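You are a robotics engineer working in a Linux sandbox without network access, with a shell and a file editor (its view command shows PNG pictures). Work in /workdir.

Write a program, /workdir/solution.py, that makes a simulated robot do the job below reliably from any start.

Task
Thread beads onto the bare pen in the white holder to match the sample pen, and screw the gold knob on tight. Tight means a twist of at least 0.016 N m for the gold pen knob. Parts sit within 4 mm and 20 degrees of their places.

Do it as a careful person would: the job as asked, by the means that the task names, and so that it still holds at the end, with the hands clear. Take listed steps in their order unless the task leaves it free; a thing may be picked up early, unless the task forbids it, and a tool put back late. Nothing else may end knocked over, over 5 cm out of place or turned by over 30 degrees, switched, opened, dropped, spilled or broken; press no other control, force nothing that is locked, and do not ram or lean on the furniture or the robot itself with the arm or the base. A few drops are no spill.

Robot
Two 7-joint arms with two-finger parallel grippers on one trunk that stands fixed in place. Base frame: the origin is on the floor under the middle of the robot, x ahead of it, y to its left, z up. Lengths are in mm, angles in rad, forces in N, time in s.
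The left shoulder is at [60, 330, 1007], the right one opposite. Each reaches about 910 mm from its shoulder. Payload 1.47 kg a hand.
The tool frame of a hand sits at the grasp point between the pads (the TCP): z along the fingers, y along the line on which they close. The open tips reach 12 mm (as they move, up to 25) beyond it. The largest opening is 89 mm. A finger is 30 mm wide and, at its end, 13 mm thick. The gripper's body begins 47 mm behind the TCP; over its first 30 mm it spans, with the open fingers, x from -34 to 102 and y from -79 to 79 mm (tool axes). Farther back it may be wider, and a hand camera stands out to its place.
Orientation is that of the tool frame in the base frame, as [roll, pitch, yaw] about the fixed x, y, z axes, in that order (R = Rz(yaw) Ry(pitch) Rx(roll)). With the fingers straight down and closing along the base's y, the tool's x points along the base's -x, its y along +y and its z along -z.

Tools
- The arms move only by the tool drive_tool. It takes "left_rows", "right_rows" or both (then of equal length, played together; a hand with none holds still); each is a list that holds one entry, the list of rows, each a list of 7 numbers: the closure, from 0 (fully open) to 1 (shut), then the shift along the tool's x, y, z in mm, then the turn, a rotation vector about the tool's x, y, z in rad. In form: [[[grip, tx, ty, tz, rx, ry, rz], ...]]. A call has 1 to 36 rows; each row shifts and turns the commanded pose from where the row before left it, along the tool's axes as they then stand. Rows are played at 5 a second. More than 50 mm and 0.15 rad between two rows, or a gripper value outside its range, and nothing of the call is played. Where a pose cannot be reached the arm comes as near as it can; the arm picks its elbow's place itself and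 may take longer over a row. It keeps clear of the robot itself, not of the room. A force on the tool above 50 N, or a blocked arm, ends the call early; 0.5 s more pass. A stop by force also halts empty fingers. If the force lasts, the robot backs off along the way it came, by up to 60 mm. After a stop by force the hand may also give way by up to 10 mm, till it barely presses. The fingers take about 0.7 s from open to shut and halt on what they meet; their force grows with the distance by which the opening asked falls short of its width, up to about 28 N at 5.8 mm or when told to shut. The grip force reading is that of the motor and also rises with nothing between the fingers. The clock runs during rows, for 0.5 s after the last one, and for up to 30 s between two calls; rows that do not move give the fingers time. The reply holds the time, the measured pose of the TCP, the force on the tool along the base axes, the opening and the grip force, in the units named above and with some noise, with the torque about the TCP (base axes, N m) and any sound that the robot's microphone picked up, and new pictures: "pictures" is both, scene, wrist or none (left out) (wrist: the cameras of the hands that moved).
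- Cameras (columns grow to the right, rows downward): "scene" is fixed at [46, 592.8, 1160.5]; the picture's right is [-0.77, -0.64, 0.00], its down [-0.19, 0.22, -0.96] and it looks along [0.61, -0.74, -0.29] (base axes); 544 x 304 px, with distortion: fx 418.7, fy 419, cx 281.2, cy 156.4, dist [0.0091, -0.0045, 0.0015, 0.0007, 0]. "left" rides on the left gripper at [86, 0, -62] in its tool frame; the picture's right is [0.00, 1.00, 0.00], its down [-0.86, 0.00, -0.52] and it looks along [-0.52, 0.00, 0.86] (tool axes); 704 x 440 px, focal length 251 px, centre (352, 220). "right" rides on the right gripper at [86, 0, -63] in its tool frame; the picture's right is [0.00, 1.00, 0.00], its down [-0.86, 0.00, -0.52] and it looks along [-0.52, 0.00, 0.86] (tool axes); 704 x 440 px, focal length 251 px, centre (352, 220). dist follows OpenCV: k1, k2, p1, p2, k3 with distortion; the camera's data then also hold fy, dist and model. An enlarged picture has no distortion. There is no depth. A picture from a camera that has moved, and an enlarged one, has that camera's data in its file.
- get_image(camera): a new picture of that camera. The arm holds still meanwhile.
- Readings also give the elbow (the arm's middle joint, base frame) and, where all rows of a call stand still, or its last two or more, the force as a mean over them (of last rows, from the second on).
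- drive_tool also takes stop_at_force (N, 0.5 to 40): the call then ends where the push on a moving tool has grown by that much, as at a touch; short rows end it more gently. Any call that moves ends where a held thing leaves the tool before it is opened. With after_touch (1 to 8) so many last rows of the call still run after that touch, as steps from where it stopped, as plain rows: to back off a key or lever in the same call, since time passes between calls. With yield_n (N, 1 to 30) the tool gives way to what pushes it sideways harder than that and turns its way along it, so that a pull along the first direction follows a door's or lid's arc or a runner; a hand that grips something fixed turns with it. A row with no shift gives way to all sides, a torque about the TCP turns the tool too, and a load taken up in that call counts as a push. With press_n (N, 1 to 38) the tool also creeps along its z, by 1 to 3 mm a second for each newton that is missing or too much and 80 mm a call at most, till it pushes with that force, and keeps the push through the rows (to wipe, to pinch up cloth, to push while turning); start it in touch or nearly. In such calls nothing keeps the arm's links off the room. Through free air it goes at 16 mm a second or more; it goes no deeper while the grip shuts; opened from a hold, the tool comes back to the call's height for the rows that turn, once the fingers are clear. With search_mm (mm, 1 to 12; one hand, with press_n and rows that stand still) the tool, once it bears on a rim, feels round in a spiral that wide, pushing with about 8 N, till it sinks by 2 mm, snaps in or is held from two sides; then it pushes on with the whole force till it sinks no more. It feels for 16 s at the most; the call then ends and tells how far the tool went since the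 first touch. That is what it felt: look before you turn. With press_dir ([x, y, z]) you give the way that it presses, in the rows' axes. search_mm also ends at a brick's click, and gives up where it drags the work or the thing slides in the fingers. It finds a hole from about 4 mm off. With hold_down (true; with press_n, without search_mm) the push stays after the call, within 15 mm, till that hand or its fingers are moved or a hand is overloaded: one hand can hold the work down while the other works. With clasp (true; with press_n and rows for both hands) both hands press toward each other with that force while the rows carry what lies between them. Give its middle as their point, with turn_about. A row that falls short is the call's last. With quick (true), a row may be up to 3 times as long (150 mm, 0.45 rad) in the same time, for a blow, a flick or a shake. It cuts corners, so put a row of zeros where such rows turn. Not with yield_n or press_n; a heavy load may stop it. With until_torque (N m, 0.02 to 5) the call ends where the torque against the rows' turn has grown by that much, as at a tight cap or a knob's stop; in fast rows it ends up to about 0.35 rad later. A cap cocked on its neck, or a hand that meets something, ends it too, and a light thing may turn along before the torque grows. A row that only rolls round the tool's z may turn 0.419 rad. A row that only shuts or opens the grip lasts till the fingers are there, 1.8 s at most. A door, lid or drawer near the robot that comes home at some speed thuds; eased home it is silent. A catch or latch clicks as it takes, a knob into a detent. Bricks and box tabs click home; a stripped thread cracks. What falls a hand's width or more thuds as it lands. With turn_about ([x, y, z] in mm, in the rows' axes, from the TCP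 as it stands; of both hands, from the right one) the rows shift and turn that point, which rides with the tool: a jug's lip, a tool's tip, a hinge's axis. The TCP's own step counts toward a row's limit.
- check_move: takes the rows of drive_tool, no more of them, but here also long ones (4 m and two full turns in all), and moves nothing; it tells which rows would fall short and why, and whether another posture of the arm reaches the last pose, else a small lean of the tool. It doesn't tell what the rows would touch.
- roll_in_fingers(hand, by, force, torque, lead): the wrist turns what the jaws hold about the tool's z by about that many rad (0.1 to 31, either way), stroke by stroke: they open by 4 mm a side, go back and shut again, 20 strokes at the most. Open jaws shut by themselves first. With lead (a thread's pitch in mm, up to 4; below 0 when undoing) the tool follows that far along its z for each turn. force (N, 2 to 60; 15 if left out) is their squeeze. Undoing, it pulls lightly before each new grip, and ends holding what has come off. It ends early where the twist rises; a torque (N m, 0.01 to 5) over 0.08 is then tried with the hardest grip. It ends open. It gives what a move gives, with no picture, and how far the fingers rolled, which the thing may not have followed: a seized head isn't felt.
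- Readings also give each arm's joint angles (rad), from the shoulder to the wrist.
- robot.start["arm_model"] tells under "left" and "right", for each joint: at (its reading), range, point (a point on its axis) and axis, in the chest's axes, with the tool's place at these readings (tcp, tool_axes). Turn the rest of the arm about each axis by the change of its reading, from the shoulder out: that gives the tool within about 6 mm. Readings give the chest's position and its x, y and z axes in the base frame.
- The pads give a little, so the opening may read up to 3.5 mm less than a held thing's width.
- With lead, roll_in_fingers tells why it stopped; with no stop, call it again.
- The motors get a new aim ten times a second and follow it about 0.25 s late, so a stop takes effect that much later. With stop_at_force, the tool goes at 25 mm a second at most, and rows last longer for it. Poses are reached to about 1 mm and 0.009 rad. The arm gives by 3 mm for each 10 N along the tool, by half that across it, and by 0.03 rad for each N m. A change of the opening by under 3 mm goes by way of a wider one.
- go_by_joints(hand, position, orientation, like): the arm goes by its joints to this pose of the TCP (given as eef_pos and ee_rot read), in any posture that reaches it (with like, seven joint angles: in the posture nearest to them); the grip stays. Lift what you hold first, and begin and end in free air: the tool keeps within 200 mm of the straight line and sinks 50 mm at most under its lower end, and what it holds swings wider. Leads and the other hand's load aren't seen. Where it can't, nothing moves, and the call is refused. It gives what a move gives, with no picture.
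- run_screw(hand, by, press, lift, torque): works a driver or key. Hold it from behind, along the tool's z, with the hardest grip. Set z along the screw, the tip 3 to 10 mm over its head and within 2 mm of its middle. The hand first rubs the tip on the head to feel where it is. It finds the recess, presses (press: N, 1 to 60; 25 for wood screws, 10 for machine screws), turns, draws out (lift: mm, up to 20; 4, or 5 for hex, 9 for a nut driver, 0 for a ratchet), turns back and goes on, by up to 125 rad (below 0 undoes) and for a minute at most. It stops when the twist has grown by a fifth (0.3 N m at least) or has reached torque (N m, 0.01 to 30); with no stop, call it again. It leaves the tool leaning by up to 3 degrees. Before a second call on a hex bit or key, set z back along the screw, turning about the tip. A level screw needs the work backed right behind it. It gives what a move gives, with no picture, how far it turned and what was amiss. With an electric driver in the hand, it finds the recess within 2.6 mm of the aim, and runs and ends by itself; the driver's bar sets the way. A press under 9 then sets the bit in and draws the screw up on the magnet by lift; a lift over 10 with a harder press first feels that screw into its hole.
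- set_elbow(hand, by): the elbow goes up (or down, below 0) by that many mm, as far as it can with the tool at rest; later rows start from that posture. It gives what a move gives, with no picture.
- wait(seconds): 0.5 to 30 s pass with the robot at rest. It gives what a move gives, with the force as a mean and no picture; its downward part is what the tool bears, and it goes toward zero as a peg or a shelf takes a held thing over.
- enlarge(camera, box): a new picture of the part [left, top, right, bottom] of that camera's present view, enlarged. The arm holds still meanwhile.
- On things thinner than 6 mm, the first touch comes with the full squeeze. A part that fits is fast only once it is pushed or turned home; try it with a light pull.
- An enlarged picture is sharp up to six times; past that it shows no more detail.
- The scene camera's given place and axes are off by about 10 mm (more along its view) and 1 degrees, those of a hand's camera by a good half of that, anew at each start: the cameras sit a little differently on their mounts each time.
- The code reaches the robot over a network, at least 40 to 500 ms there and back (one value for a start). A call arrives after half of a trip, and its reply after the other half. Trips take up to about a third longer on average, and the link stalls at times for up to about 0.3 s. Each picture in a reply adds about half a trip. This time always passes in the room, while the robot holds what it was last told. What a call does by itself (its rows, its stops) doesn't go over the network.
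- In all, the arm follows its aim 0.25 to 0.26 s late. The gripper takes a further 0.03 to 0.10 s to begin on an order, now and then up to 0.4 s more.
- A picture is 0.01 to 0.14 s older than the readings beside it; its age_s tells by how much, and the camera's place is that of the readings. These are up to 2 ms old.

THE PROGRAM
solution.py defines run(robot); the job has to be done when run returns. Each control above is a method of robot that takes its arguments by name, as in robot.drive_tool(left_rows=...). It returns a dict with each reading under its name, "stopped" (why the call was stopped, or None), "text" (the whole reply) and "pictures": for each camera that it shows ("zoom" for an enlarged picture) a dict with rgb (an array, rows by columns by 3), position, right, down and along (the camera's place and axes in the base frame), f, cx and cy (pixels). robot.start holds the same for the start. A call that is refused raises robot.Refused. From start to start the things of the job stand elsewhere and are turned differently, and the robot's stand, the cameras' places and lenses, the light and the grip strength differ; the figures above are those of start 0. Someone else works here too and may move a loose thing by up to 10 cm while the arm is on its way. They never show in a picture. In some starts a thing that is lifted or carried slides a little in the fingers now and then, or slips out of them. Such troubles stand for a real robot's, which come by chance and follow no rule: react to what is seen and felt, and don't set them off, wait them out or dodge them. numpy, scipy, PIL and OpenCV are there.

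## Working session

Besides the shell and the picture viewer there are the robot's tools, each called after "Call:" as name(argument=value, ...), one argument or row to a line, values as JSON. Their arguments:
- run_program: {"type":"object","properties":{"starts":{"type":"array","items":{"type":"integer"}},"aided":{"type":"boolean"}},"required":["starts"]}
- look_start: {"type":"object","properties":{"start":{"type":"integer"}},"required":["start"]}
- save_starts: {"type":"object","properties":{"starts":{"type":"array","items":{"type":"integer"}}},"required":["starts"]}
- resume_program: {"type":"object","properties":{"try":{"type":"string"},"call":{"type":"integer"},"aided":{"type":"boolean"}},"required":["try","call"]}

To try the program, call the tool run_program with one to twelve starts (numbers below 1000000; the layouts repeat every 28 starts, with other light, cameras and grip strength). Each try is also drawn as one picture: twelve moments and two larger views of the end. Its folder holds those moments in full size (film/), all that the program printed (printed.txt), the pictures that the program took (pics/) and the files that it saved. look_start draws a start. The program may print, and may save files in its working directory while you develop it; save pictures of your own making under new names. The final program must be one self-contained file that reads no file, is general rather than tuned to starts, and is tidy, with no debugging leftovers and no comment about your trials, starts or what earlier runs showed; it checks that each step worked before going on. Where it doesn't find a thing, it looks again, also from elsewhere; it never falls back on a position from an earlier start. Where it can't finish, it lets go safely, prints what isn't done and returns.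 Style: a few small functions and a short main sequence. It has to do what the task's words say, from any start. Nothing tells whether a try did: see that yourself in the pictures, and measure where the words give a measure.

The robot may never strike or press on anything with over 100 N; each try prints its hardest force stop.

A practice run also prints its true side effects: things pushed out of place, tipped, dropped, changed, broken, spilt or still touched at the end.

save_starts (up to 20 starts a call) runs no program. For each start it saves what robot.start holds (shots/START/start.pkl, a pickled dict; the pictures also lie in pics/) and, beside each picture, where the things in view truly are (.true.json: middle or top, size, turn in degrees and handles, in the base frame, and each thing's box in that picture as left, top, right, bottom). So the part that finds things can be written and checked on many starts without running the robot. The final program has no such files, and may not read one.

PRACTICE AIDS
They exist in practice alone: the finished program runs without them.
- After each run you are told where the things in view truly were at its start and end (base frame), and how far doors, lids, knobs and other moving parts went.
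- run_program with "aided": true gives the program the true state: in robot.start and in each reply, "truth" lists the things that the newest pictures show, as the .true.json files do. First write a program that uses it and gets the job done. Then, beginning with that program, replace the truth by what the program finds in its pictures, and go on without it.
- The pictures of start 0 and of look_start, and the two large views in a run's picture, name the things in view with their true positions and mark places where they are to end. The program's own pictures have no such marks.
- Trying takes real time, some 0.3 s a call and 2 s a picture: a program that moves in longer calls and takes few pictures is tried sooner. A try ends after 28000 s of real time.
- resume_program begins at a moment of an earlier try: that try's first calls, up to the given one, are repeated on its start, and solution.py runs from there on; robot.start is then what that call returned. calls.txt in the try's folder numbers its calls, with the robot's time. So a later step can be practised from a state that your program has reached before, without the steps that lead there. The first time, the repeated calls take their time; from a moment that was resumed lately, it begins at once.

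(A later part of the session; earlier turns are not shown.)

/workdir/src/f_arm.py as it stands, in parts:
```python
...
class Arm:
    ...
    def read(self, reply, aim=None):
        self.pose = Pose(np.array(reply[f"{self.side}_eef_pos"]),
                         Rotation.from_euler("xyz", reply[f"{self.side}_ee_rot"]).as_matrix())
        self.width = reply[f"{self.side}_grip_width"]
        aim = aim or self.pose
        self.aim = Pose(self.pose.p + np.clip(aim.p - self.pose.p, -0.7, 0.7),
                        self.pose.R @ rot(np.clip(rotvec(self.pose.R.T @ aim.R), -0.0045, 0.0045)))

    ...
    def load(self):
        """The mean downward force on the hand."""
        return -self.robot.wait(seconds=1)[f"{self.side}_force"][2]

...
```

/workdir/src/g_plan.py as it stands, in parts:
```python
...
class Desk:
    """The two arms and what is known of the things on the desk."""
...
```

```bash
cd /workdir && cat src/h_task.py
```

```text
# ---------------------------------------------------------------- the job

GAP = 8                             # between a held part and the rod's tip before threading
NUDGES = [0, -1.2, 1.2, -2.4, 2.4]  # where the hole is tried, along the camera's heading
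PITCH, THREAD = 0.7, 4.2            # pitch and length of the knob's thread
PRESS = 3                           # how much deeper the hand aims while it turns the knob, to keep the holder down


def read_sample(desk):
    """The beads of the sample pen from the bottom up; they have to fill the rod."""
    for _ in range(2):
        for view in islice(desk.views_of(desk.sample.at(110), 45, 50, 2.5), 4):
            order = beads_on(desk.sample, view, TIP_Z - 12)
            if len(set(order)) == len(order) and 3 < TIP_Z - stack_top(order) < 12:
                return order
        desk.survey(pens=True)
    raise GiveUp("the sample pen could not be read")


def find(desk, kind):
    """A close view of a loose part and its pose in that view."""
    for count, strictness in ((3, 1), (5, 1), (7, 0.87), (9, 0.75)):
        if count > 3:
            desk.survey([kind])
        for place in desk.spots[kind][:count]:
            for view in islice(desk.views_of(place, 25, 35, 6), 1):
                if pose := locate(kind, view, place, strictness):
                    desk.spots[kind] = pose.p[None]
                    return view, pose
    raise GiveUp(f"the {kind.name} was not found")


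def approach(desk, kind, failed):
    """Bring a hand over a part and look again. Gives the arm, the grasp and the part's pose, or None."""
    sightings = [find(desk, kind)]
    part = at_rest(kind, sightings, desk.board)
    plan = plan_grasp(desk, kind, part, failed)
    for _ in range(3):
        if not plan:
            return drag(desk, kind, part)
        arm, grasp = plan
        failed.append(grasp)
        arm.opening = kind.width + 30
        if not arm.travel(grasp.shifted(PEEK * UP)):
            return None
        view = arm.zoom(part.p)
        if not (pose := locate(kind, view, part.p, 0.7)):
            return None
        sightings.append((view, pose))
        part = at_rest(kind, sightings, desk.board)
        plan = plan_grasp(desk, kind, part, failed[:-1], stay=arm)
        if plan and plan[0] is arm and angle_between(plan[1].R, grasp.R) < 0.3:
            return *plan, part
    return None


def drag(desk, kind, part):
    """Draw a part that no hand can grip out of its corner with one finger."""
    if not (plan := plan_drag(desk, kind, part)):
        raise GiveUp(f"no hand can reach the {kind.name}")
    arm, start = plan
    way = start.R[:, 1] * np.sign((start.p - part.p) @ start.R[:, 1])
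    arm.opening = OPEN
    if arm.travel(start.shifted(PEEK * UP)) and arm.land(start):
        arm.feel(arm.aim, way, range(3, DRAG, 3), force=4)
        desk.spots[kind] = (part.p + max((arm.pose.p - start.p) @ way - 3, 0) * way)[None]
        arm.move(arm.aim.shifted(3 * UP - 4 * way))


def grip(arm, grasp, kind, part):
    """Come down on a part and grip it. Gives its pose in the hand, or None."""
    arm.opening = kind.width + PLAY
    if not arm.land(grasp):
        return None
    arm.set_width(kind.width - 5)
    if not arm.holds(kind):
        arm.set_width(kind.width + PLAY)
        return None
    arm.taken_at = arm.aim
    held = arm.pose.inverse() @ part
    upside_down = kind is not KNOB and held.axis[2] > 0
    return Pose(held.p * [1, 0, 1], held.R @ rot([np.pi * upside_down, 0, 0]))


def set_down(arm, pose):
    """Set what the hand holds down with the hand at this pose."""
    if arm.taken_at and arm.width > arm.opening + 1.5 and arm.travel(pose.shifted(PEEK * UP)):
        arm.land(pose)
        arm.set_width(arm.width + PLAY)
    arm.taken_at = None


def pick(desk, kind):
    """Take a part in a way that lets it be threaded. Gives the arm and the part's pose in its hand."""
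    failed = []
    for _ in range(8):
        if not (over := approach(desk, kind, failed)):
            continue
        arm, grasp, part = over
        if not (held := grip(arm, grasp, kind, part)):
            continue
        if np.isfinite(rod_efforts(desk, arm, held).min()):
            return arm, held
        _, spot = plan_set_down(desk, arm, kind, held) or (arm, grasp)
        set_down(arm, spot)
        desk.spots[kind], failed = (spot @ held).p[None], []
    raise GiveUp(f"the {kind.name} could not be picked up")


def find_tip(desk, arm, kind, held):
    """Carry a part over the bare pen and set the pen's place by its tip. Gives a hand pose there; None if it fell."""
    for attempt in range(5):
        p, R = round_rod(desk.pen, held, TIP_Z + 25)
        i = np.argmin(rod_efforts(desk, arm, held) + 2 * attempt * rng.random(len(p)))
        over, aside = Pose(arm.lifted(p[i], R[i]), R[i]), R[i, :, 1]
        views = []
        for go, side in ((arm.travel, -50), (arm.move, 50)):
            if not (go(arm.drawn_in(over.shifted(side * aside + 35 * np.cross(aside, UP)))) and arm.holds(kind)):
                break
            views.append(arm.zoom(desk.pen.at(TIP_Z)))
        if not arm.holds(kind):
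            return None
        if len(views) == 2 and (tip := rod_tip(views, desk.pen)) is not None:
            desk.pen = desk.pen.shifted(tip - desk.pen.at(TIP_Z))
            return over
        if attempt % 2:
            desk.survey(pens=True)
    raise GiveUp("the tip of the bare pen was not found")


def on_axis(hand, pen, held, height):
    """The pose nearest to that of the hand which has the held part upright on the pen's axis."""
    R = turn_onto(hand.R @ held.axis, pen.axis) @ hand.R
    return Pose(pen.at(height) - R @ held.p, R)


def line_ups(desk, kind):
    """Fetch a part and line it up over the rod, again and again until the caller is content.

    Yields the arm and the hand pose at which the part's lower end is level with the tip."""
    level = TIP_Z + kind.shape.height / 2
    for _ in range(5):
        arm, held = pick(desk, kind)
        for nudge in NUDGES:
            if not (over := find_tip(desk, arm, kind, held)):
                break
            arm.move(over, on_axis(over, desk.pen, held, level + GAP))
            if not arm.holds(kind):
                break
            guess = arm.pose @ held
            seen = arm.pose.inverse() @ follow(kind, arm.zoom(guess.p, 5), guess)
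            note('held', held.p, held.axis, 'seen', seen.p, seen.axis)
            start = on_axis(arm.aim, desk.pen, seen, level)
            start = start.shifted(nudge * np.cross(start.R[:, 1], desk.pen.axis))
            arm.move(start.shifted(5 * desk.pen.axis))
            if not arm.holds(kind):
                break
            yield arm, start
            if not arm.taken_at:
                break
            arm.move(start.shifted(GAP * desk.pen.axis), step=8)
        set_down(arm, arm.taken_at)
    raise GiveUp(f"the {kind.name} could not be put on the rod")


def release(arm, kind, pen):
    """Let go of a part on the rod and draw the hand up along the pen."""
    arm.set_width(kind.width + PLAY)
    arm.taken_at = None
    arm.move(arm.aim.shifted(45 * pen.axis), step=23)


def carries(desk, kind):
    """Whether the bare pen shows this bead on top of those threaded before."""
    views = islice(desk.views_of(desk.pen.at(110), 45, 50, 2.5), 4)
    return any(kind in beads_on(desk.pen, view, stack_top(desk.threaded + [kind]))[-2:] for view in views)


def thread_bead(desk, kind):
    depth = min(kind.shape.height + 15, TIP_Z - stack_top(desk.threaded) - 4)
    for arm, start in line_ups(desk, kind):
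        arm.feel(start, -desk.pen.axis, np.r_[-3:5:1.2, np.linspace(7, depth, 6)], force=3.5)
        note('depth', (start.p - arm.pose.p) @ desk.pen.axis, depth)
        if (start.p - arm.pose.p) @ desk.pen.axis > 7 or not arm.holds(kind):
            release(arm, kind, desk.pen)
            if carries(desk, kind):
                break
    desk.threaded.append(kind)
    del desk.spots[kind]


def arc(knob, hand, angle, step, press=0.0):
    """The poses of a hand that turns clockwise about the knob's axis, down its thread and so much deeper."""
    local = knob.inverse() @ hand
    return [knob @ Pose(-(press + PITCH * turn / (2 * np.pi)) * UP, rot(-turn * UP)) @ local
            for turn in np.linspace(0, angle, int(abs(angle) / step) + 2)]


def turn_between(before, after, axis, period=2 * np.pi):
    """How far something has turned clockwise about an axis."""
    return (rotvec(before.R @ after.R.T) @ axis + 0.4) % period - 0.4


def start_knob(desk):
    """Set the knob on the rod and turn it till a light pull no longer lifts it off."""
    for arm, start in line_ups(desk, KNOB):
        pen, own_load = desk.pen, arm.load()
        if arm.feel(start, -pen.axis, np.r_[-3:6:0.7]):
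            continue
        note('knob depth', (start.p - arm.pose.p) @ pen.axis)
        arm.move(*arc(pen, arm.aim, 0.2, 0.05))
        seated = arm.aim
        caught = not arm.feel(seated, pen.axis, np.r_[0.6:6:0.6], force=3) or arm.load() > own_load + 2
        note('caught', caught, own_load)
        if caught and arm.holds(KNOB):
            arm.move(seated.shifted(0.7 * pen.axis))
            return release(arm, KNOB, pen)


def knob_grips(desk):
    """Take hold of the knob for one stroke after the other, each time where the pen is seen to stand.

    Yields the arm, the angle through which it can turn and the step (rad) at which it does so smoothly."""
    for _ in range(4):
        knob = Pose(desk.pen.at(KNOB_Z), desk.pen.R)
        arm, first, sweep = plan_strokes(desk, knob)
        step = 0.3 / (1 + 3.5 * length(first.axis + knob.axis))
        grasp, last = knob.inverse() @ first, arc(knob, first, sweep, step)[-1]
        arm.opening = WIDE
        ready = arm.travel(last.shifted(22 * knob.axis)) and arm.feel(last, knob.axis, (4, 2, 0))
        while ready:
            views = [arm.zoom(desk.pen.at(110), 2)]
            arm.move(*arc(knob, first, turn_between(first, arm.aim, knob.axis), 2 * step)[::-1], quick=True)
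            if not (pen := track(desk.pen, views + [arm.zoom(desk.pen.at(110), 2)])):
                break
            desk.pen, knob = pen, Pose(pen.at(KNOB_Z), turn_onto(knob.axis, pen.axis) @ knob.R)
            first = knob @ grasp
            arm.move(first)
            arm.set_width(KNOB.width - 5)
            if ready := arm.holds(KNOB):
                yield arm, sweep, step
            arm.set_width(WIDE)
        desk.survey(pens=True)


def turn_back(arm, pen, angle, step):
    """Lift the pen a little by its tight knob and set it down turned anticlockwise by this angle."""
    first = arm.aim
    arm.set_width(WIDE)
    arm.move(*arc(pen, first, angle, 2 * step), quick=True)
    arm.set_width(KNOB.width - 6)
    arm.feel(arm.aim, pen.axis, [11], force=10)
    arm.move(*arc(pen, first, angle, 0.05, -11)[::-1])
    arm.feel(first, pen.axis, np.r_[10:-2:-1])


def tighten_knob(desk, stood):
    """Turn the knob down its thread, then gently on until twice running it stops the hand or takes the holder along.

    The holder is left facing about as it once stood."""
    to_go, askew, firm = 2 * np.pi * THREAD / PITCH - 1.5, 0.0, 0
    before, turned, gentle, free = stood, 0.0, False, True
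    for arm, sweep, step in islice(knob_grips(desk), 80):
        pen, hand = desk.pen, arm.aim
        along = turn_between(before, pen, pen.axis, np.pi / 2)
        to_go, askew = to_go - max(turned - along, 0), askew + along
        firm = (firm * (turned - along < 0.25) + 1) if gentle and (not free or along > 0.6 * turned) else 0
        note('stroke', 'turned', turned, 'along', along, 'to_go', to_go, 'askew', askew, 'free', free, 'firm', firm)
        if firm >= 2 and askew < 0.3:
            return release(arm, KNOB, pen)
        if firm >= 2:
            angle = min(askew + 0.1, sweep)
            turn_back(arm, pen, angle, step)
            desk.pen = before = Pose(pen.p, pen.R @ rot(angle * UP))
            askew, turned, gentle = askew - angle, 0.0, False
            continue
        gentle = to_go < 0.2
        angle, step = (min(sweep, 0.25 if firm else 0.7), 0.03) if gentle else (min(sweep, to_go), step)
        way = arc(pen, hand, angle, step, PRESS)
        free = arm.move(*way, way[-1].shifted(PRESS * pen.axis), quick=not gentle, until_torque=0.05 if gentle else 0.2)
        before, turned = pen, turn_between(hand, arm.pose, pen.axis)
    raise GiveUp("the knob did not come tight")


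def run(robot):
    desk = Desk(robot)
    left_to_do = "threading the beads and screwing the knob on"
    try:
        desk.survey(BEADS + [KNOB], pens=True)
        stood = desk.pen
        for kind in read_sample(desk):
            thread_bead(desk, kind)
        left_to_do = "screwing the knob on"
        start_knob(desk)
        tighten_knob(desk, stood)
    except (GiveUp, robot.Refused) as reason:
        print(f"Not done: {left_to_do} ({reason}).")
    for arm in desk.arms:
        set_down(arm, arm.taken_at)
        if arm.opening < KNOB.width:
            arm.set_width(KNOB.width + PLAY)
        arm.park()
```

```bash
cd /workdir && cat src/g_plan.py; cat dev/debug.py; cat lg.py; cat dev/resume.py
```

```text
# ---------------------------------------------------------------- the desk and where the hands go on it

# Hand poses (x, y, z, heading, tilt) from which the left camera sees the table; the right one's are mirrored.
SURVEY = [(500, 220, 1060, -10, 35), (620, 340, 1050, -75, 42), (680, 170, 1040, -60, 20),
          (560, 40, 1050, 15, 22), (470, 60, 1050, -25, 45)]
PLAY = 12       # the fingers come down this much wider than a part
WIDE = 50       # their opening between two strokes on the knob
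TILTS = [-90, -20, -10, 0, 5, 10, 15, 20, 25, 30, 35, 40, 45, 55, 65, 75, 90]   # of a hand against a hole (degrees)
SIDES = [-12.4, -11, -8, -4, 0, 4, 8, 11, 12.4]                                 # of a part from the pads' middle
DRAG = 55       # how far a part that no hand can grip is drawn
DETOUR = 16     # the effort at which it pays to set a part aside and take it anew


def stack_top(beads):
    return COLLAR_Z + sum(kind.shape.height for kind in beads)


class Desk:
    """The two arms and what is known of the things on the desk."""

    def __init__(self, robot):
        self.arms = left, right = Arm(robot, "left"), Arm(robot, "right")
        left.other, right.other = right, left
        self.threaded, self.spots = [], {}
        self.board = self.pen = self.sample = None

    def overviews(self):
        """Views of the whole table, each time from slightly other places. The first ones calibrate the cameras."""
        views = []
        for arm in self.arms:
            pictures = []
            for x, y, z, heading, tilt in SURVEY:
                aside = 0 if arm.mount is None else rng.uniform(-25, 25)
                if arm.travel(Pose(np.array([x, arm.sign * y + aside, z]), lean(arm.sign * heading, tilt))):
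                    pictures.append(arm.picture([100, 0, 604, 315]))
            if len(pictures) < 3:
                raise GiveUp(f"the {arm.side} hand cannot look over the table")
            if arm.mount is None:
                arm.mount, arm.grey = calibrate(pictures), table_grey(pictures)
            views += [View(picture, arm.mount, arm.grey) for picture in pictures]
        return views

    def survey(self, kinds=(), pens=False):
        """Look for these kinds of parts afresh, and for the board and the pens if asked."""
        views = self.overviews()
        if pens:
            self.board = find_board(views)
            self.pen, self.sample = find_pens(views, stack_top(self.threaded), self.pen and (self.pen, self.sample))
        tops = [TopView(views, support + 7) for support in (TABLE, BOARD) if kinds]
        self.spots.update({kind: spots(kind, views, tops, self.board) for kind in kinds})

    def obstacles(self, but=None):
        parts = [[*places[0], kind.shape.radius + 1] for kind, places in self.spots.items() if kind is not but]
        return np.vstack([pen_balls(self.pen, stack_top(self.threaded)), pen_balls(self.sample), *parts])

    def hidden(self, point, eyes):
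        """For each eye: whether a pen stands between it and the point."""
        offs = np.array([pen.at(z) - point for pen in (self.pen, self.sample) for z in range(30, 190, 10)])
        offs = offs[length(offs[:, :2]) > 40]
        return length(np.cross(unit(eyes - point)[:, None], offs)).min(1) < 20

    def views_of(self, point, slant, tilt, factor):
        """Views of a point from above, slanting by so many degrees; each is taken from another side."""
        headings = np.arange(-120, 121, 30)
        R = lean(headings, tilt)
        away = rot(np.radians(headings)[:, None] * UP) @ [-np.tan(np.radians(slant)), 0, 1]
        eyes = point + away * (1020 + (R[0] @ EYE)[2] - point[2])
        p = eyes - R @ EYE
        costs = np.array([arm.effort(p, R, self.obstacles(), OPEN) + 9 * self.hidden(point, eyes)
                          + length(arm.pose.p - point) / 200 for arm in self.arms])
        for which, i in zip(*np.unravel_index(np.argsort(costs, None), costs.shape)):
            arm = self.arms[which]
            if np.isfinite(costs[which, i]) and arm.travel(Pose(p[i], R[i])):
                yield arm.zoom(point, factor)


def round_rod(pen, held, height):
    """Hand poses in steps of 10 degrees round a pen that bring a held part onto its axis at this height."""
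    R = pen.R @ rot(np.radians(np.arange(0, 360, 10))[:, None] * UP) @ held.R.T
    return pen.at(height) - R @ held.p, R


def rod_efforts(desk, arm, held):
    """How hard it is to thread a held part from each side. The camera has to see it from above."""
    p, R = round_rod(desk.pen, held, TIP_Z - 15)
    in_sight = held.axis[2] < -0.15 and held.axis[0] > -0.45
    return arm.effort(p, R, pen_balls(desk.sample), 34) + (0 if in_sight else np.inf)


def in_hand(tilt):
    """A part's pose in a hand that leans by so much against its hole, with the TCP on the hole's axis."""
    R = lean(0, tilt).T
    return Pose(-R[:, 2] * 11 / max(abs(R[0, 2]), 11 / 19), R)


def underside(kind, part):
    return part.p[2] + (kind.shape.points @ part.R[2]).min()


def grasps(kind, part, board):
    """Hand poses on a part with the pads just clear of the ground: p, R, tilt and the margin for error."""
    across = kind.first + 90 + np.arange(0, 360, 360 / kind.grips)
    heading, flip, tilt, side = grid(across, [0] if kind is KNOB else [0, 180], TILTS, SIDES).T
    R = part.R @ lean(heading, tilt + flip)
    if abs(kind.shape.height - kind.width) < 2.5 and abs(part.axis[2]) < 0.3:   # on its side: may be taken by its ends
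        turn, slope, offset = grid([-90, 90], range(0, 46, 15), SIDES).T
        R = np.r_[R, lean(np.angle(part.axis @ [1, 1j, 0], deg=True) + turn, slope)]
        tilt, side = np.r_[tilt, 0 * turn + 90], np.r_[side, offset]
    keep = (R[:, 2, 2] < -0.65) & (abs(R[:, 2, 1]) < 0.5)
    R, tilt, side = R[keep], tilt[keep], side[keep]
    p = part.p - side[:, None] * R[..., 0] - 18 * R[..., 2]
    tips = box_points(hand_boxes(kind.width + PLAY)[:2], 9) @ R.transpose(0, 2, 1)
    for _ in range(2):
        points = p[:, None] + tips
        ground = np.maximum(np.where(off_board(board, points) > 1.5, TABLE, BOARD), underside(kind, part))
        p = p + R[..., 2] * (np.maximum(ground + 1 - points[..., 2], 0).max(1) / R[:, 2, 2])[:, None]
    points = p[:, None] + tips
    from_edge = np.where(points[..., 2] < BOARD, off_board(board, points), np.inf).min(1)
    return p, R, tilt, np.min([25 - ((part.p - p) * R[..., 2]).sum(1), 15 - abs(side), from_edge + 1.5], 0)


def cheapest(arms, costs, p, R):
    """The arm and the pose with the least cost, or None. There is a row of costs for each arm."""
    which, i = np.unravel_index(np.argmin(costs), np.shape(costs))
    note('   cheapest', np.min(costs), which)
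    return (arms[which], Pose(p[i], R[i])) if np.isfinite(np.min(costs)) else None


def plan_grasp(desk, kind, part, failed, stay=None):
    """The arm and hand pose that suit both taking the part and threading it, or None.

    Grasps like the failed ones are shunned, and those near the present pose of the arm `stay` are liked."""
    p, R, tilt, hold = grasps(kind, part, desk.board)
    costs = 2 * np.maximum(6 - hold, 0) ** 1.3 + abs(tilt - 10) / 15 + 5 * abs(R[:, 2, 1])
    costs = np.where(hold > (2.5 if kind.grips == 36 else 0.5), costs, np.inf)
    costs += 6 * desk.hidden(part.p, p + R @ EYE + PEEK * UP)
    costs += sum(4 * (R[..., 1] @ grasp.R[:, 1]) ** 10 + 6 * (length(p - grasp.p) < 2.5) for grasp in failed)
    totals = []
    for arm in desk.arms:
        at_rod = np.array([min(rod_efforts(desk, arm, in_hand(angle)).min(), DETOUR) for angle in TILTS])
        total = costs + at_rod[np.searchsorted(TILTS, tilt)]
        if stay:
            total += 4 * (angle_between(R, stay.pose.R) if arm is stay else 2)
        usable = np.isfinite(total)
        total[usable] += arm.effort(p[usable], R[usable], desk.obstacles(but=kind), kind.width + PLAY)
        totals.append(total)
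    if len(p): which, i = np.unravel_index(np.argmin(totals), np.shape(totals)); note('plan', kind.name, which, 'cost', np.min(totals), 'tilt', tilt[i], 'hold', hold[i], 'held', R[i].T @ (part.p - p[i]), 'roll', desk.arms[which].bearings(p[i], R[i])[1])
    return cheapest(desk.arms, totals, p, R) if len(p) else None


def crowding(desk, kind, places, axes=UP):
    """How poor these places are for a part: near things or the board's edge, or far or facing away from the arm."""
    balls = desk.obstacles(but=kind)
    gaps = length(places[:, None, :2] - balls[:, :2]) - balls[:, 3]
    from_edge = abs((abs((places - desk.board.p) @ desk.board.R)[:, :2] - BOARD_HALF).max(1))
    home = min((arm.shoulder for arm in desk.arms), key=lambda point: length(point - desk.pen.p)) - places
    return (15 * np.exp(-gaps / np.where(balls[:, 2] > BOARD + 15, 50, 20)).max(1) + 10 * np.exp(-from_edge / 15)
            + length(home) / 40 - 8 * (axes * unit(home)).sum(-1))


def plan_set_down(desk, arm, kind, held):
    """The hand pose that sets a held part down on a free spot of the board, lying as it did."""
    part = arm.taken_at @ held
    x, y, turn = grid(range(-70, 71, 20), range(-140, 141, 20), np.radians(range(-150, 181, 30))).T
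    places = desk.board.p + np.c_[x, y, 0 * x + part.p[2] - underside(kind, part)] @ desk.board.R.T
    R = rot(turn[:, None] * UP) @ arm.taken_at.R
    p = places - R @ held.p
    costs = arm.effort(p, R, desk.obstacles(but=kind), kind.width + PLAY) + crowding(desk, kind, places, R @ held.axis)
    return cheapest([arm], [costs], p, R)


def plan_drag(desk, kind, part):
    """The arm and the pose of its open hand with one finger beside a part, to draw it sideways into the open."""
    heading, tilt, side = grid(range(0, 360, 5), range(0, 36, 5), [-1, 1]).T
    R = lean(heading, tilt)
    way, ground = side[:, None] * R[..., 1], underside(kind, part)
    corner = np.r_[part.p[:2], ground + 1] - 4 * np.cross(R[..., 1], UP) + (OPEN / 2 - kind.shape.radius - 3) * way
    p = corner - R @ [-15, 0, 12]
    tips = p[:, None] + box_points(hand_boxes(OPEN)[:1]) @ R.transpose(0, 2, 1)
    swept = np.hstack([tips, tips + DRAG * way[:, None], part.p + (DRAG + 10) * way[:, None]])
    blocked = (off_board(desk.board, swept).min(1) < 2) & (ground < BOARD - 1)
    costs = [sum(arm.effort(p + k * way, R, desk.obstacles(but=kind), OPEN) for k in (0, DRAG / 2, DRAG)) / 2
             + crowding(desk, kind, part.p + DRAG * way) + np.where(blocked, np.inf, 0) for arm in desk.arms]
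    return cheapest(desk.arms, costs, p, R)


def plan_strokes(desk, knob):
    """The arm, its first pose on the knob and the angle (rad) through which it can turn the knob at a time."""
    options = []
    for arm, tilt in product(desk.arms, range(0, 61, 5)):
        p, R = round_rod(knob, in_hand(tilt), 0)
        effort = arm.effort(p, R, pen_balls(desk.sample), WIDE)
        for first, steps in product(range(36), range(2, 25)):
            cost = effort[first - np.arange(steps + 1)].max() + 150 / steps + tilt / 6
            options.append((cost, arm, Pose(p[first], R[first]), np.radians(10 * steps)))
    cost, *plan = min(options, key=lambda option: option[0])
    note('strokes', cost, plan[0].side, plan[2], np.degrees(np.arccos(min(1, -plan[1].axis @ knob.axis))))
    if not np.isfinite(cost):
        raise GiveUp("no hand can turn the knob")
    return plan



# ======== development hooks
import pickle, time, traceback
np.set_printoptions(precision=2, suppress=True, linewidth=200)
_LOG, _F, _S = [], open('debug.txt', 'w'), dict(t=0, truth={}, n=0)
def _fmt(x): return f'{x:.2f}' if isinstance(x, float) else str(x)
def note(*a): print(f"[{_S['n']} {_S['t']:.0f}s]", *map(_fmt, a), file=_F, flush=True)
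class _Robot:
    def __init__(s, r): s.r, s.start, s.Refused = r, r.start, r.Refused
    def __getattr__(s, name):
        def call(**k):
            try: r = getattr(s.r, name)(**k)
            except s.Refused as e: note('REFUSED', name, str(e)[:200], k if name == 'go_by_joints' else ''); raise
            _S['n'] += 1; _S['t'] = r.get('time_s', _S['t'])
            for t in r.get('truth') or []:
                if 'size' in t: _S['truth'][t['name']] = t
            extra = [l for l in r['text'].split('\n') if any(w in l for w in ('sound', 'heard', 'short', 'microphone'))]
            if name == 'drive_tool':
                side = 'left' if 'left_rows' in k else 'right'; _S['last'] = r
                if r['stopped']: note('   stopped', str(r['stopped'])[:70], np.array(r[side + '_force']), np.array(r[side + '_moment']))
            if extra: note('   text', extra)
            return r
        return call
def _keep(v): return dict(png=v.png, eye=v.eye, axes=v.axes, f=v.f, centre=v.centre, grey=v.grey, n=v.n)
_vi = View.__init__
def _init(s, picture, mount=np.zeros(6), grey=np.zeros(3)):
    _vi(s, picture, mount, grey); s.grey = grey; s.n = _S['n']; s.rgb = picture['rgb']
View.__init__ = _init
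View.png = property(lambda s: cv2.imencode('.png', s.rgb)[1])
def _plain(x):
    if isinstance(x, View): return _keep(x)
    if isinstance(x, Pose): return ('pose', x.p, x.R)
    if isinstance(x, Kind): return x.name
    if isinstance(x, (list, tuple)): return [_plain(y) for y in x]
    return x
def _show(x):
    if isinstance(x, Pose): return f'{x.p} ax{x.axis}'
    if isinstance(x, (list, tuple)): return ' '.join(_show(y) for y in x)
    if isinstance(x, Kind): return x.name[:3]
    return _fmt(x)
def _wrap(name, keep=True):
    f = globals()[name]
    def g(*a):
        r = f(*a); tr = ''
        key = 'bare pen stand' if name in ('rod_tip', 'track') else a[0].name.replace('gold', 'gold pen') if isinstance(a[0], Kind) else None
        if key in _S['truth']: t = _S['truth'][key]; tr = f"TRUE {t['centre']} tilt {t['tilt']}"
        if name == 'track' and r and tr:
            k = _S['truth']['gold pen knob']; yaw = np.degrees(np.arctan2(r.R[1, 0], r.R[0, 0]))
            note('  track knob', r.at(KNOB_Z).round(1), 'err', (r.at(KNOB_Z) - k['centre']).round(1), 'tilt', float(np.degrees(np.arccos(min(1, r.axis[2])))), t['tilt'], 'yaw', t['yaw'], 'err', float((yaw - t['yaw'] + 45) % 90 - 45), 'kyaw', k['yaw'])
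        else: note('  ' + name, '->', _show(r), tr)
        if keep: _LOG.append((name, _plain(a), _plain(r), _S['truth'].get(key)))
        return r
    globals()[name] = g
for _n in ('locate', 'follow', 'rod_tip', 'beads_on', 'track'): _wrap(_n)
for _n in ('at_rest', 'find_pens', 'find_board'): _wrap(_n, False)
_sw = Arm.set_width
def _set_width(s, w):
    _sw(s, w)
    if w < 16.1: note('   width', s.side, w, '->', s.width, _S['last'][s.side + '_gripper_force'], np.array(_S['last'][s.side + '_force']), 'at', s.pose.p)
Arm.set_width = _set_width
_pl = Arm.play
def _play(s, rows, goal, **k):
    ok = _pl(s, rows, goal, **k)
    if not ok and not _S['last']['stopped']: note('   OFF', s.side, s.pose.p - goal.p, float(angle_between(s.pose.R, goal.R)))
    return ok
Arm.play = _play
_sv = Desk.survey
def _survey(s, *a, **k):
    note('SURVEY', k); _sv(s, *a, **k); note('  spots', {k.name[:3]: p[0].round().tolist() for k, p in s.spots.items()}, [a.mount for a in s.arms])
Desk.survey = _survey
_run = run
def run(robot):
    try: _run(_Robot(robot))
    except Exception: note(traceback.format_exc()); print(traceback.format_exc()[-600:])
    note('END'); pickle.dump(_LOG, open('log.pkl', 'wb'))
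import sys,re
# compact log: lg.py run [from_call [to_call]] 
run=sys.argv[1]; a=int(sys.argv[2]) if len(sys.argv)>2 else 0; b=int(sys.argv[3]) if len(sys.argv)>3 else 10**6
skip=('cheapest','find_board','spots')
for l in open(f'runs/{run}/debug.txt'):
    m=re.match(r'\[(\d+) (\d+)s\]\s*(.*)',l)
    if not m: print(l.rstrip()); continue
    n=int(m[1]); t=m[3]
    if not a<=n<=b or t.startswith(skip): continue
    t=re.sub(r'stopped stopped in (row \d+) \((\w)\w+ hand\): the (\w+).*?(\[.*)',r'STOP \1 \2 \3 \4',t)
    t=re.sub(r'(\d\.\d)\d+',r'\1',t) if not t.startswith(('stroke','STOP')) and 'ax[' not in t and 'held' not in t else t
    t=re.sub(r'\s+',' ',t).replace('[ ','[').replace(' ]',']').replace('.0,',',').replace('.0]',']').replace(' bead','').replace('round ','').replace('hexagon ','')
    print(n,t[:170])

def _run(robot):
    a = robot.get_image(camera='left'); b = robot.get_image(camera='right')
    robot.start = {**robot.wait(seconds=0.5), 'pictures': {**a['pictures'], **b['pictures']}}
    desk = Desk(robot); desk.threaded = BEADS[:7]
    for arm in desk.arms:
        if arm.width < 80: arm.set_width(WIDE); arm.move(arm.aim.shifted(50 * UP))
    desk.survey(pens=True)
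    try: tighten_knob(desk, desk.pen)
    except GiveUp as e: print(e)
    for arm in desk.arms: arm.park()
```

```bash
cd /workdir && ls; ls tries 2>/dev/null | tail -15; python lg.py 027_start21 138 165
```

```text
__pycache__
cache
cal.py
cal2.py
cal3.py
dev
dl.py
ev.py
g.py
lg.py
mk.sh
mont.py
o0.txt
o1.txt
o7.txt
pics
rl.py
runs
shots
solution.py
src
src_022
src_023
start0
t1.py
t10.py
t11.py
t12.py
t13.py
t14.py
t15.py
t16.py
t17.py
t18.py
t19.py
t2.py
t3.py
t4.py
t5.py
t6.py
t7.py
t8.py
t9.py
tab.py
z1.py
z10.py
z11.py
z12.py
z13.py
z14.py
z15.py
z16.py
z17.py
z2.py
z3.py
z4.py
z5.py
z6.py
z7.py
z8.py
z9.py
138 locate green cube 9.3 0.8 4.4
138 locate -> [713.46 267.95 756.94] ax[-0.03 0.02 1.] TRUE [715, 267, 756] tilt 0
138 at_rest -> [713.67 267.95 756.5] ax[-0. 0. 1.] TRUE [715, 267, 756] tilt 0
138 plan green cube 0 cost 8.87 tilt 45.00 hold 3.85 held [-11. -0. 21.15] roll 0.15
143 locate green cube 8.2 0.9 3.9
143 locate -> [713.72 268.35 756.56] ax[-0.03 0. -1.] TRUE [715, 267, 756] tilt 0
143 at_rest -> [713.72 268.34 756.5] ax[0. -0. -1.] TRUE [715, 267, 756] tilt 0
143 plan green cube 0 cost 8.90 tilt 45.00 hold 3.85 held [-11. -0. 21.15] roll 0.14
146 width left 8 -> 12.8 14.5 [-0.2 -0.1 0.] at [705.1 269. 778.5]
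147 REFUSED go_by_joints it found no way there; nothing moved {'hand': 'left', 'position': [792.4, 84.4, 1025.3], 'orientation': [3.1, -0.7, -0.3], 'like': [0.3, 0, 0, 1.5, 0
147 REFUSED go_by_joints it found no way there; nothing moved {'hand': 'left', 'position': [380, 480, 1080], 'orientation': [3.1, -0.1, 0], 'like': [-0.5, 0, 0, 1.5, 0, 0.8, 
147 REFUSED go_by_joints it found no way there; nothing moved {'hand': 'left', 'position': [772.3, 73.2, 1025.2], 'orientation': [-3.1, -0.7, -0], 'like': [0.4, 0, 0, 1.5, 0,
147 REFUSED go_by_joints it found no way there; nothing moved {'hand': 'left', 'position': [380, 480, 1080], 'orientation': [3.1, -0.1, 0], 'like': [-0.5, 0, 0, 1.5, 0, 0.8, 
147 SURVEY {'pens': True}
147 REFUSED go_by_joints it found no way there; nothing moved {'hand': 'left', 'position': [500, 222.3, 1060], 'orientation': [3.1, -0.6, -0.1], 'like': [0.2, 0, 0, 1.5, 0, 0
147 REFUSED go_by_joints it found no way there; nothing moved {'hand': 'left', 'position': [380, 480, 1080], 'orientation': [3.1, -0.1, 0], 'like': [-0.5, 0, 0, 1.5, 0, 0.8, 
147 REFUSED go_by_joints it found no way there; nothing moved {'hand': 'left', 'position': [620, 361.9, 1050], 'orientation': [3.1, -0.7, -1.3], 'like': [-0.3, 0, 0, 1.5, 0, 
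147 REFUSED go_by_joints it found no way there; nothing moved {'hand': 'left', 'position': [380, 480, 1080], 'orientation': [3.1, -0.1, 0], 'like': [-0.5, 0, 0, 1.5, 0, 0.8, 
147 REFUSED go_by_joints it found no way there; nothing moved {'hand': 'left', 'position': [680, 192, 1040], 'orientation': [3.1, -0.3, -1], 'like': [0.1, 0, 0, 1.5, 0, 0.8, 
147 REFUSED go_by_joints it found no way there; nothing moved {'hand': 'left', 'position': [380, 480, 1080], 'orientation': [3.1, -0.1, 0], 'like': [-0.5, 0, 0, 1.5, 0, 0.8, 
147 REFUSED go_by_joints it found no way there; nothing moved {'hand': 'left', 'position': [560, 56.3, 1050], 'orientation': [3.1, -0.3, 0.2], 'like': [0.6, 0, 0, 1.5, 0, 0.8
147 REFUSED go_by_joints it found no way there; nothing moved {'hand': 'left', 'position': [380, 480, 1080], 'orientation': [3.1, -0.1, 0], 'like': [-0.5, 0, 0, 1.5, 0, 0.8, 
147 REFUSED go_by_joints it found no way there; nothing moved {'hand': 'left', 'position': [470, 49.6, 1050], 'orientation': [3.1, -0.7, -0.4], 'like': [0.6, 0, 0, 1.5, 0, 0.
147 REFUSED go_by_joints it found no way there; nothing moved {'hand': 'left', 'position': [380, 480, 1080], 'orientation': [3.1, -0.1, 0], 'like': [-0.5, 0, 0, 1.5, 0, 0.8, 
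147 REFUSED go_by_joints it found no way there; nothing moved {'hand': 'left', 'position': [705.8, 268.5, 1025], 'orientation': [3.1, -0.7, 0], 'like': [0.1, 0, 0, 1.5, 0, 0.
147 REFUSED go_by_joints it found no way there; nothing moved {'hand': 'left', 'position': [380, 480, 1080], 'orientation': [3.1, -0.1, 0], 'like': [-0.5, 0, 0, 1.5, 0, 0.8, 
148 text ['heard: thud']
150 END
```

```bash
cd /workdir && ls runs/027_start21; sed -n 140,175p runs/027_start21/calls.txt | cut -c1-260; python - <<'E'
import pickle,glob
f=glob.glob('shots/*/start.pkl')[0]
s=pickle.load(open(f,'rb'))
import pprint; pprint.pprint(s['arm_model'],width=200)
print([k for k in s])
E
```

```text
calls.txt
debug.txt
film
film.png
log.pkl
pics
printed.txt
solution.py
140 256.6 s go_by_joints
141 258.0 s wait
142 261.1 s drive_tool
143 261.6 s enlarge
144 264.9 s drive_tool
145 267.6 s drive_tool
146 268.9 s drive_tool
147 271.6 s drive_tool
148 279.6 s drive_tool
149 284.6 s go_by_joints
150 286.0 s wait
{'left': {'at': [0.5126, -0.0665, 0.0288, 1.92841, 0.00192, 1.27968, -2.60106],
          'axis': [[0.0, 0.0, -1.0], [0.4905, 0.8714, 0.0], [0.0579, -0.0326, -0.9978], [0.5153, 0.857, 0.0019], [-0.8212, 0.4931, 0.2871], [0.5148, 0.8573, 0.0001], [0.0, -0.0001, 1.0]],
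          'point': [[60.0, 330.0, 0.0], [60.0, 330.0, 0.0], [43.0, 339.5, 292.4], [87.9, 312.5, 295.8], [388.2, 132.1, 271.8], [388.2, 132.1, 271.8], [453.3, 92.9, 174.8]],
          'range': [[-3.05433, 3.05433], [-2.02458, 2.05949], [-3.05433, 3.05433], [-0.05236, 3.15905], [-3.05433, 3.05433], [-1.65806, 3.10669], [-3.05433, 3.05433]],
          'slides': [False, False, False, False, False, False, False],
          'tcp': [453.4, 93.0, 25.0],
          'tool_axes': [[-1.0, 0.0003, 0.0], [0.0003, 1.0, 0.0001], [0.0, 0.0001, -1.0]]},
 'right': {'at': [1.36153, -0.6065, -0.76812, 2.07921, -0.40806, 1.52856, -2.43229],
           'axis': [[0.0, 0.0, 1.0], [-0.9782, 0.2077, 0.0], [-0.1184, -0.5575, 0.8217], [-0.5851, 0.7078, 0.396], [0.7584, 0.6504, -0.0419], [-0.651, 0.7591, -0.0005], [0.0006, -0.0002, -1.0]],
           'point': [[60.0, -330.0, 0.0], [60.0, -330.0, 0.0], [25.3, -493.4, 240.7], [67.4, -470.6, 262.3], [349.5, -269.2, 319.0], [349.5, -269.2, 319.0], [407.2, -219.7, 222.0]],
           'range': [[-3.05433, 3.05433], [-2.02458, 2.05949], [-3.05433, 3.05433], [-0.05236, 3.15905], [-3.05433, 3.05433], [-1.65806, 3.10669], [-3.05433, 3.05433]],
           'slides': [False, False, False, False, False, False, False],
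           'tcp': [407.3, -219.8, 72.2],
           'tool_axes': [[-1.0, 0.0004, -0.0006], [0.0004, 1.0, -0.0002], [0.0006, -0.0002, -1.0]]}}
['stopped', 'text', 'time_s', 'left_eef_pos', 'left_ee_rot', 'left_force', 'left_moment', 'left_grip_width', 'left_gripper_force', 'left_joint angles', 'left_elbow', 'right_eef_pos', 'right_ee_rot', 'right_force', 'right_moment', 'right_grip_width', 'right_gripper_force', 'right_joint angles', 'right_elbow', 'chest position', 'chest axes', 'pictures', 'arm_model']
```

```bash
cd /workdir && for r in 027_start10 027_start17; do grep -m3 -B6 REFUSED runs/$r/debug.txt | cut -c1-330 | head -9; echo; done; grep -c REFUSED runs/02[237]_*/debug.txt
```

```text
[231 332s] locate red barrel bead 7.59 0.7526602 3.79
[231 332s]   locate -> [528.45  29.21 764.17] ax[-0.06 -0.    1.  ] TRUE [530.0, 28.0, 764.0] tilt 180
[231 332s]   at_rest -> [528.46  29.2  764.5 ] ax[-0. -0.  1.] TRUE [530.0, 28.0, 764.0] tilt 180
[231 332s] plan red barrel bead 0 cost 7.98 tilt 45.00 hold 3.88 held [-11.    -0.    21.12] roll 0.01
[231 332s]    cheapest 7.98 0
[234 337s]    width left 9 -> 13.90 10.00 [ 0.4  1.3 -0.3] at [522.3  33.2 786.9]
[235 340s] REFUSED go_by_joints it found no way there; nothing moved {'hand': 'left', 'position': [744.5440695304108, 84.95818286983207, 1028.070279130502], 'orientation': [3.0094996012933315, -0.5641648136572603, -0.41046364442379124], 'like': [0.2802143307196026, 0, 0, 1.5, 0, 0.8, -0.2011753444497085]}
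[235 340s] REFUSED go_by_joints it found no way there; nothing moved {'hand': 'left', 'position': [380.0, 480.0, 1080.0], 'orientation': [3.141592653589793, -0.17453292519943298, 0.0], 'like': [-0.5152441834913998, 0, 0, 1.5, 0, 0.8, -0.5152441834913998]}
[235 340s] REFUSED go_by_joints it found no way there; nothing moved {'hand': 'left', 'position': [755.647352538089, 86.1973152619511, 1028.6572869127058], 'orientation': [2.9650835388139685, -0.5829902761616395, -0.5558270043991111], 'like': [0.2287266117679256, 0, 0, 1.5, 0, 0.8, -0.4249807739535918]}

[317 484s] locate pink round bead 8.48 0.9178881 4.33
[317 484s]   locate -> [694.55 197.69 756.94] ax[-0.  0.  1.] TRUE [694.0, 200.0, 757.0] tilt 0
[317 484s]   at_rest -> [694.55 197.69 757.  ] ax[-0.  0.  1.] TRUE [694.0, 200.0, 757.0] tilt 0
[317 484s] plan pink round bead 0 cost 8.07 tilt 45.00 hold 4.00 held [-11.     0.    20.34] roll 0.02
[317 484s]    cheapest 8.07 0
[320 489s]    width left 11 -> 16.00 12.70 [ 0.1 -0.1  0.3] at [688.1 198.4 779.1]
[321 491s] REFUSED go_by_joints it found no way there; nothing moved {'hand': 'left', 'position': [745.5106628093773, -23.978536860895403, 1025.123647373566], 'orientation': [3.140637851539447, -0.7826351698563035, -0.6164452829506606], 'like': [0.4445681400200503, 0, 0, 1.5, 0, 0.8, -0.17255042203644624]}
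[321 491s] REFUSED go_by_joints it found no way there; nothing moved {'hand': 'left', 'position': [380.0, 480.0, 1080.0], 'orientation': [3.141592653589793, -0.17453292519943298, 0.0], 'like': [-0.5152441834913998, 0, 0, 1.5, 0, 0.8, -0.5152441834913998]}
[321 491s] REFUSED go_by_joints it found no way there; nothing moved {'hand': 'left', 'position': [734.3283155997054, -25.806203752282073, 1025.113165078877], 'orientation': [3.1411776356009735, -0.7829950748613113, -0.4422938441350657], 'like': [0.4953634530986808, 0, 0, 1.5, 0, 0.8, 0.052776852982880235]}

runs/022_start0/debug.txt:0
runs/022_start10/debug.txt:0
runs/022_start14/debug.txt:0
runs/022_start15/debug.txt:0
runs/022_start20/debug.txt:0
runs/022_start21/debug.txt:0
runs/022_start22/debug.txt:0
runs/022_start24/debug.txt:0
runs/022_start27/debug.txt:0
runs/022_start4/debug.txt:0
runs/022_start6/debug.txt:0
runs/022_start7/debug.txt:0
runs/023_start0/debug.txt:4
runs/023_start10/debug.txt:0
runs/023_start14/debug.txt:0
runs/023_start15/debug.txt:0
runs/023_start20/debug.txt:1
runs/023_start21/debug.txt:0
runs/023_start22/debug.txt:0
runs/023_start24/debug.txt:5
runs/023_start27/debug.txt:0
runs/023_start4/debug.txt:0
runs/023_start6/debug.txt:5
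runs/023_start7/debug.txt:0
runs/027_start0/debug.txt:3
runs/027_start10/debug.txt:16
runs/027_start14/debug.txt:0
runs/027_start15/debug.txt:1
runs/027_start17/debug.txt:16
runs/027_start20/debug.txt:0
runs/027_start21/debug.txt:16
runs/027_start22/debug.txt:0
runs/027_start24/debug.txt:0
runs/027_start27/debug.txt:0
runs/027_start4/debug.txt:0
runs/027_start5/debug.txt:0
```

```bash
cd /workdir && cat mk.sh && cat > dev/probe.py <<'E'

def _run(robot):
    r = robot.wait(seconds=0.5)
    print('q', r['left_joint angles'], r['left_eef_pos'], r['left_ee_rot'], 'elbow', r['left_elbow'])
    print('right', r['right_eef_pos'])
    def go(name, **k):
        try:
            r = robot.go_by_joints(hand='left', **k)
            print(name, 'ok', r['left_joint angles'], r['left_eef_pos'], r['time_s']); return True
        except robot.Refused as e:
            print(name, 'refused', e); return False
    goal = dict(position=[792.4, 84.4, 1025.3], orientation=[3.1, -0.7, -0.3])
    like = [0.3, 0, 0, 1.5, 0, 0.8, 0]
    go('like', **goal, like=like) or go('nolike', **goal)
    go('rest', position=[380, 480, 1080], orientation=[3.1416, -0.1745, 0], like=[-0.5, 0, 0, 1.5, 0, 0.8, -0.5])
E
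sh mk.sh dev/probe.py
```

```text
cat src/*.py dev/debug.py $1 > solution.py; python -m py_compile solution.py
```

Call:
resume_program(
  try="027_start21",
  call=147,
)

```text
start 21: the program ran to its end; ended at 266 s after 4 calls; force stops 0; side effects: bead green is still touched; picture: runs/028_start21/film.png
truly, at the start (base frame, mm): bare pen stand middle [813.0, 21.0, 844.0], turned 158.0 degrees; blue hexagon bead middle [637.0, -31.0, 763.0], turned 85.0 degrees; white round bead middle [661.0, -163.0, 756.0], turned -173.0 degrees; purple flower bead middle [603.0, 238.0, 754.0], turned 153.0 degrees; green cube bead middle [715.0, 267.0, 756.0], turned 92.0 degrees; red barrel bead middle [698.0, 15.0, 764.0], turned -105.0 degrees; yellow star bead middle [600.0, 20.0, 754.0], turned 49.0 degrees; pink round bead middle [763.0, 184.0, 765.0], turned -152.0 degrees; gold pen knob middle [638.0, 15.0, 766.0], turned -106.0 degrees; black round bead middle [651.0, 138.0, 765.0], turned -67.0 degrees
truly, at the end (base frame, mm): bare pen stand middle [813.0, 21.0, 844.0], turned 158.0 degrees; blue hexagon bead middle [814.0, 21.0, 847.0], turned 61.0 degrees; white round bead middle [814.0, 21.0, 859.0], turned -135.0 degrees; purple flower bead middle [813.0, 21.0, 869.0], turned 127.0 degrees; green cube bead middle [714.0, 268.0, 1003.0], turned 91.0 degrees; red barrel bead middle [698.0, 15.0, 764.0], turned -105.0 degrees; yellow star bead middle [600.0, 20.0, 754.0], turned 49.0 degrees; pink round bead middle [763.0, 184.0, 765.0], turned -152.0 degrees; gold pen knob middle [638.0, 15.0, 766.0], turned -106.0 degrees; black round bead middle [651.0, 138.0, 765.0], turned -67.0 degrees; orange cube bead middle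 [712.0, 88.0, 764.0], turned 25.0 degrees; swatch card middle [900.0, 273.0, 751.0], turned -86.0 degrees; cream bead board middle [710.0, 35.0, 754.0], turned -90.0 degrees; finished sample pen middle [762.0, -95.0, 849.0], turned -90.0 degrees; top left drawer middle [778.0, 440.0, 624.0], slid to 0.0 (shut 0.0, open 360.0); face cloth middle [954.0, 520.0, 753.0]
truly, parts that move: top left drawer slides from 0 (shut) to 360 (open) mm: 0 at the start, 0 to 0 on the way, 0 at the end; middle left drawer slides from 0 (shut) to 360 (open) mm: 0 at the start, 0 to 0 on the way, 0 at the end
q [0.819, 0.728, -1.255, 1.405, -2.073, -0.782, 2.583] [704.5, 267.8, 1026.0] [-3.138, -0.782, 0.021] elbow [236.7, 212.9, 1213.3]
right [380.2, -480.0, 1080.0]
like refused it found no way there; nothing moved
nolike refused it found no way there; nothing moved
rest refused it found no way there; nothing moved
```

```bash
cd /workdir && cat src/a_geo.py | sed -n 1,82p; cat > kin.py <<'E'
import pickle,glob,numpy as np
from scipy.spatial.transform import Rotation as Ro
from scipy.optimize import least_squares
np.set_printoptions(precision=2,suppress=True,linewidth=200)
M=pickle.load(open(glob.glob('shots/*/start.pkl')[0],'rb'))['arm_model']
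CH=np.array([0,0,1007.])
def fk(q,side='left',full=False):
    m=M[side]; R=np.eye(3); t=np.zeros(3); pts=[]
    for a,p,q0,qi in zip(m['axis'],m['point'],m['at'],q):
        a=np.array(a);p=np.array(p); pts.append(R@p+t+CH)
        r=Ro.from_rotvec(a/np.linalg.norm(a)*(qi-q0)).as_matrix()
        t=t+R@(p-r@p); R=R@r
    P=R@np.array(m['tcp'])+t+CH; RR=R@np.array(m['tool_axes']).T
    return (P,RR,np.array(pts)) if full else (P,RR)
def ik(p,R,q0,side='left',fix=None):
    def f(q):
        P,RR=fk(q,side); e=[*(P-p)/100,*Ro.from_matrix(RR.T@R).as_rotvec()]
        return e+([q[2]-fix] if fix is not None else list(1e-3*(q-q0)))
    s=least_squares(f,q0); return s.x,np.abs(s.fun[:6]).max()
if __name__=='__main__':
    print(fk([0.819, 0.728, -1.255, 1.405, -2.073, -0.782, 2.583],full=True))
    for p,e in (([705,269],[-3.138,-0.782,0.021]),([522,33],[3.14,-0.785,-0.6]),([688,198],[3.14,-0.785,-0.2])):
        R=Ro.from_euler('xyz',e).as_matrix()
        for z in (1025,950,900,833,778):
            print(p,z,*ik(np.array([*p,z]),R,np.array([0,0,0,1.5,0,0.8,0]),fix=0))
E
python kin.py
```

```text
"""Thread beads onto the bare pen in the order of the sample pen and screw the gold knob on."""
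from dataclasses import dataclass, field
from itertools import combinations, groupby, islice, product

import cv2
import numpy as np
from scipy.spatial.transform import Rotation

TABLE, BOARD = 750.0, 758.0             # heights of the table and of the bead board on it
AREA = np.array([[380, -450], [920, 450]])  # the part of the table that is searched
UP = np.array([0.0, 0.0, 1.0])
rng = np.random.default_rng(0)


class GiveUp(Exception):
    """The job cannot be carried on."""


# ---------------------------------------------------------------- geometry

def length(v):
    return np.linalg.norm(v, axis=-1)


def unit(v):
    return v / (length(v)[..., None] + 1e-12)


def rot(vector):
    return Rotation.from_rotvec(vector).as_matrix()


def rotvec(matrix):
    return Rotation.from_matrix(matrix).as_rotvec()


def angle_between(a, b):
    return length(rotvec(a @ b.T))


def turn_onto(a, b):
    """The smallest rotation that takes direction a to direction b."""
    across = np.cross(a, b)
    return rot(unit(across) * np.arctan2(length(across), a @ b))


def grid(*axes):
    """All combinations of the values on the axes, one in each row."""
    return np.stack(np.meshgrid(*axes, indexing="ij"), -1).reshape(-1, len(axes)).astype(float)


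def lean(heading, tilt):
    """Hand pointing down, its camera toward the heading and its fingers leaning that way (degrees)."""
    heading, tilt = (np.radians(angle)[..., None] for angle in (heading, tilt))
    return rot(heading * UP) @ rot(tilt * [0, -1, 0]) @ np.diag([1.0, -1, -1])


@dataclass
class Pose:
    p: np.ndarray
    R: np.ndarray = field(default_factory=lambda: np.eye(3))

    @property
    def axis(self):
        return self.R[:, 2]

    def __matmul__(self, other):
        return Pose(self.p + self.R @ other.p, self.R @ other.R)

    def inverse(self):
        return Pose(-self.R.T @ self.p, self.R.T)

    def shifted(self, by):
        return Pose(self.p + by, self.R)

    def at(self, height):
        return self.p + height * self.axis


def box_distance(points, low, high):
    return length(np.maximum(np.maximum(low - points, points - high), 0))

(array([ 704.33,  267.25, 1026.36]), array([[ 0.71,  0.02,  0.7 ],
       [ 0.01, -1.  ,  0.02],
       [ 0.7 , -0.  , -0.71]]), array([[  60.  ,  330.  , 1007.  ],
       [  60.  ,  330.  , 1007.  ],
       [ 193.11,  187.52, 1225.76],
       [ 237.84,  212.75, 1214.85],
       [ 575.36,  304.08, 1247.07],
       [ 575.36,  304.08, 1247.07],
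       [ 598.83,  264.76, 1132.67]]))
[705, 269] 1025 [ 0.08  0.16 -0.    2.03 -0.4   0.19  0.46] 4.547473508864641e-15
[705, 269] 950 [ 0.02  0.29 -0.    2.04 -0.86  0.04  0.89] 6.8212102632969615e-15
[705, 269] 900 [-0.02  0.41  0.    1.95 -1.41  0.    1.41] 5.649576451105531e-10
[705, 269] 833 [ 0.22  0.57 -0.    2.08  0.56 -0.33 -0.36] 2.2737367544323206e-15
[705, 269] 778 [ 0.19  0.72  0.    2.06  0.37 -0.43 -0.19] 1.8781065591610968e-12
[522, 33] 1025 [ 0.58 -0.15 -0.    2.41  0.14  0.1  -0.15] 1.1199972504982724e-10
[522, 33] 950 [ 0.42  0.03  0.    2.44 -0.78 -0.16  0.65] 0.012879365667937438
[522, 33] 900 [ 0.52  0.15  0.    2.51 -0.2  -0.31  0.13] 3.6280268664898643e-16
[522, 33] 833 [ 0.54  0.36  0.    2.5  -0.09 -0.51  0.04] 2.8393287720973603e-11
[522, 33] 778 [ 0.55  0.56  0.    2.45 -0.07 -0.65  0.01] 2.785782271530479e-11
[688, 198] 1025 [ 0.21  0.14 -0.    2.07 -0.02  0.14  0.02] 2.5863755581667647e-11
[688, 198] 950 [ 0.2   0.27  0.    2.15 -0.08 -0.06  0.08] 2.1740447664342354e-10
[688, 198] 900 [ 0.22  0.38 -0.    2.17  0.06 -0.19 -0.05] 2.2737367544323206e-15
[688, 198] 833 [ 0.21  0.55 -0.    2.15  0.02 -0.34 -0.01] 2.2737367544323206e-15
[688, 198] 778 [ 0.21  0.7   0.    2.11  0.01 -0.45 -0.  ] 2.2737367544323206e-15
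```

```bash
cd /workdir && cat > dev/probe.py <<'E'

def _run(robot):
    desk = Desk(robot.r if 0 else robot); arm = desk.arms[0]; arm.opening = 8
    def show(name, r=None):
        r = r or robot.wait(seconds=0.5); arm.read(r)
        print(name, 'q', r['left_joint angles'], r['left_eef_pos'], r['left_ee_rot'], 'elbow', r['left_elbow'], r['time_s'])
    def go(name, **k):
        try:
            show(name, robot.go_by_joints(hand='left', **k)); return True
        except robot.Refused as e:
            print(name, 'refused', e); return False
    goal = dict(position=[792.4, 84.4, 1025.3], orientation=[3.1, -0.7, -0.3], like=[0.3, 0, 0, 1.5, 0, 0.8, 0])
    show('start')
    go('same', position=arm.pose.p.tolist(), orientation=Rotation.from_matrix(arm.pose.R).as_euler('xyz').tolist(), like=[0.1, 0, 0, 1.5, 0, 0.8, 0])
    for k in range(3):
        r = robot.set_elbow(hand='left', by=60); print(r['text'][:200]); show('elbow', r)
        if go('goal', **goal): break
E
sh mk.sh dev/probe.py
```

```text
(no output)
```

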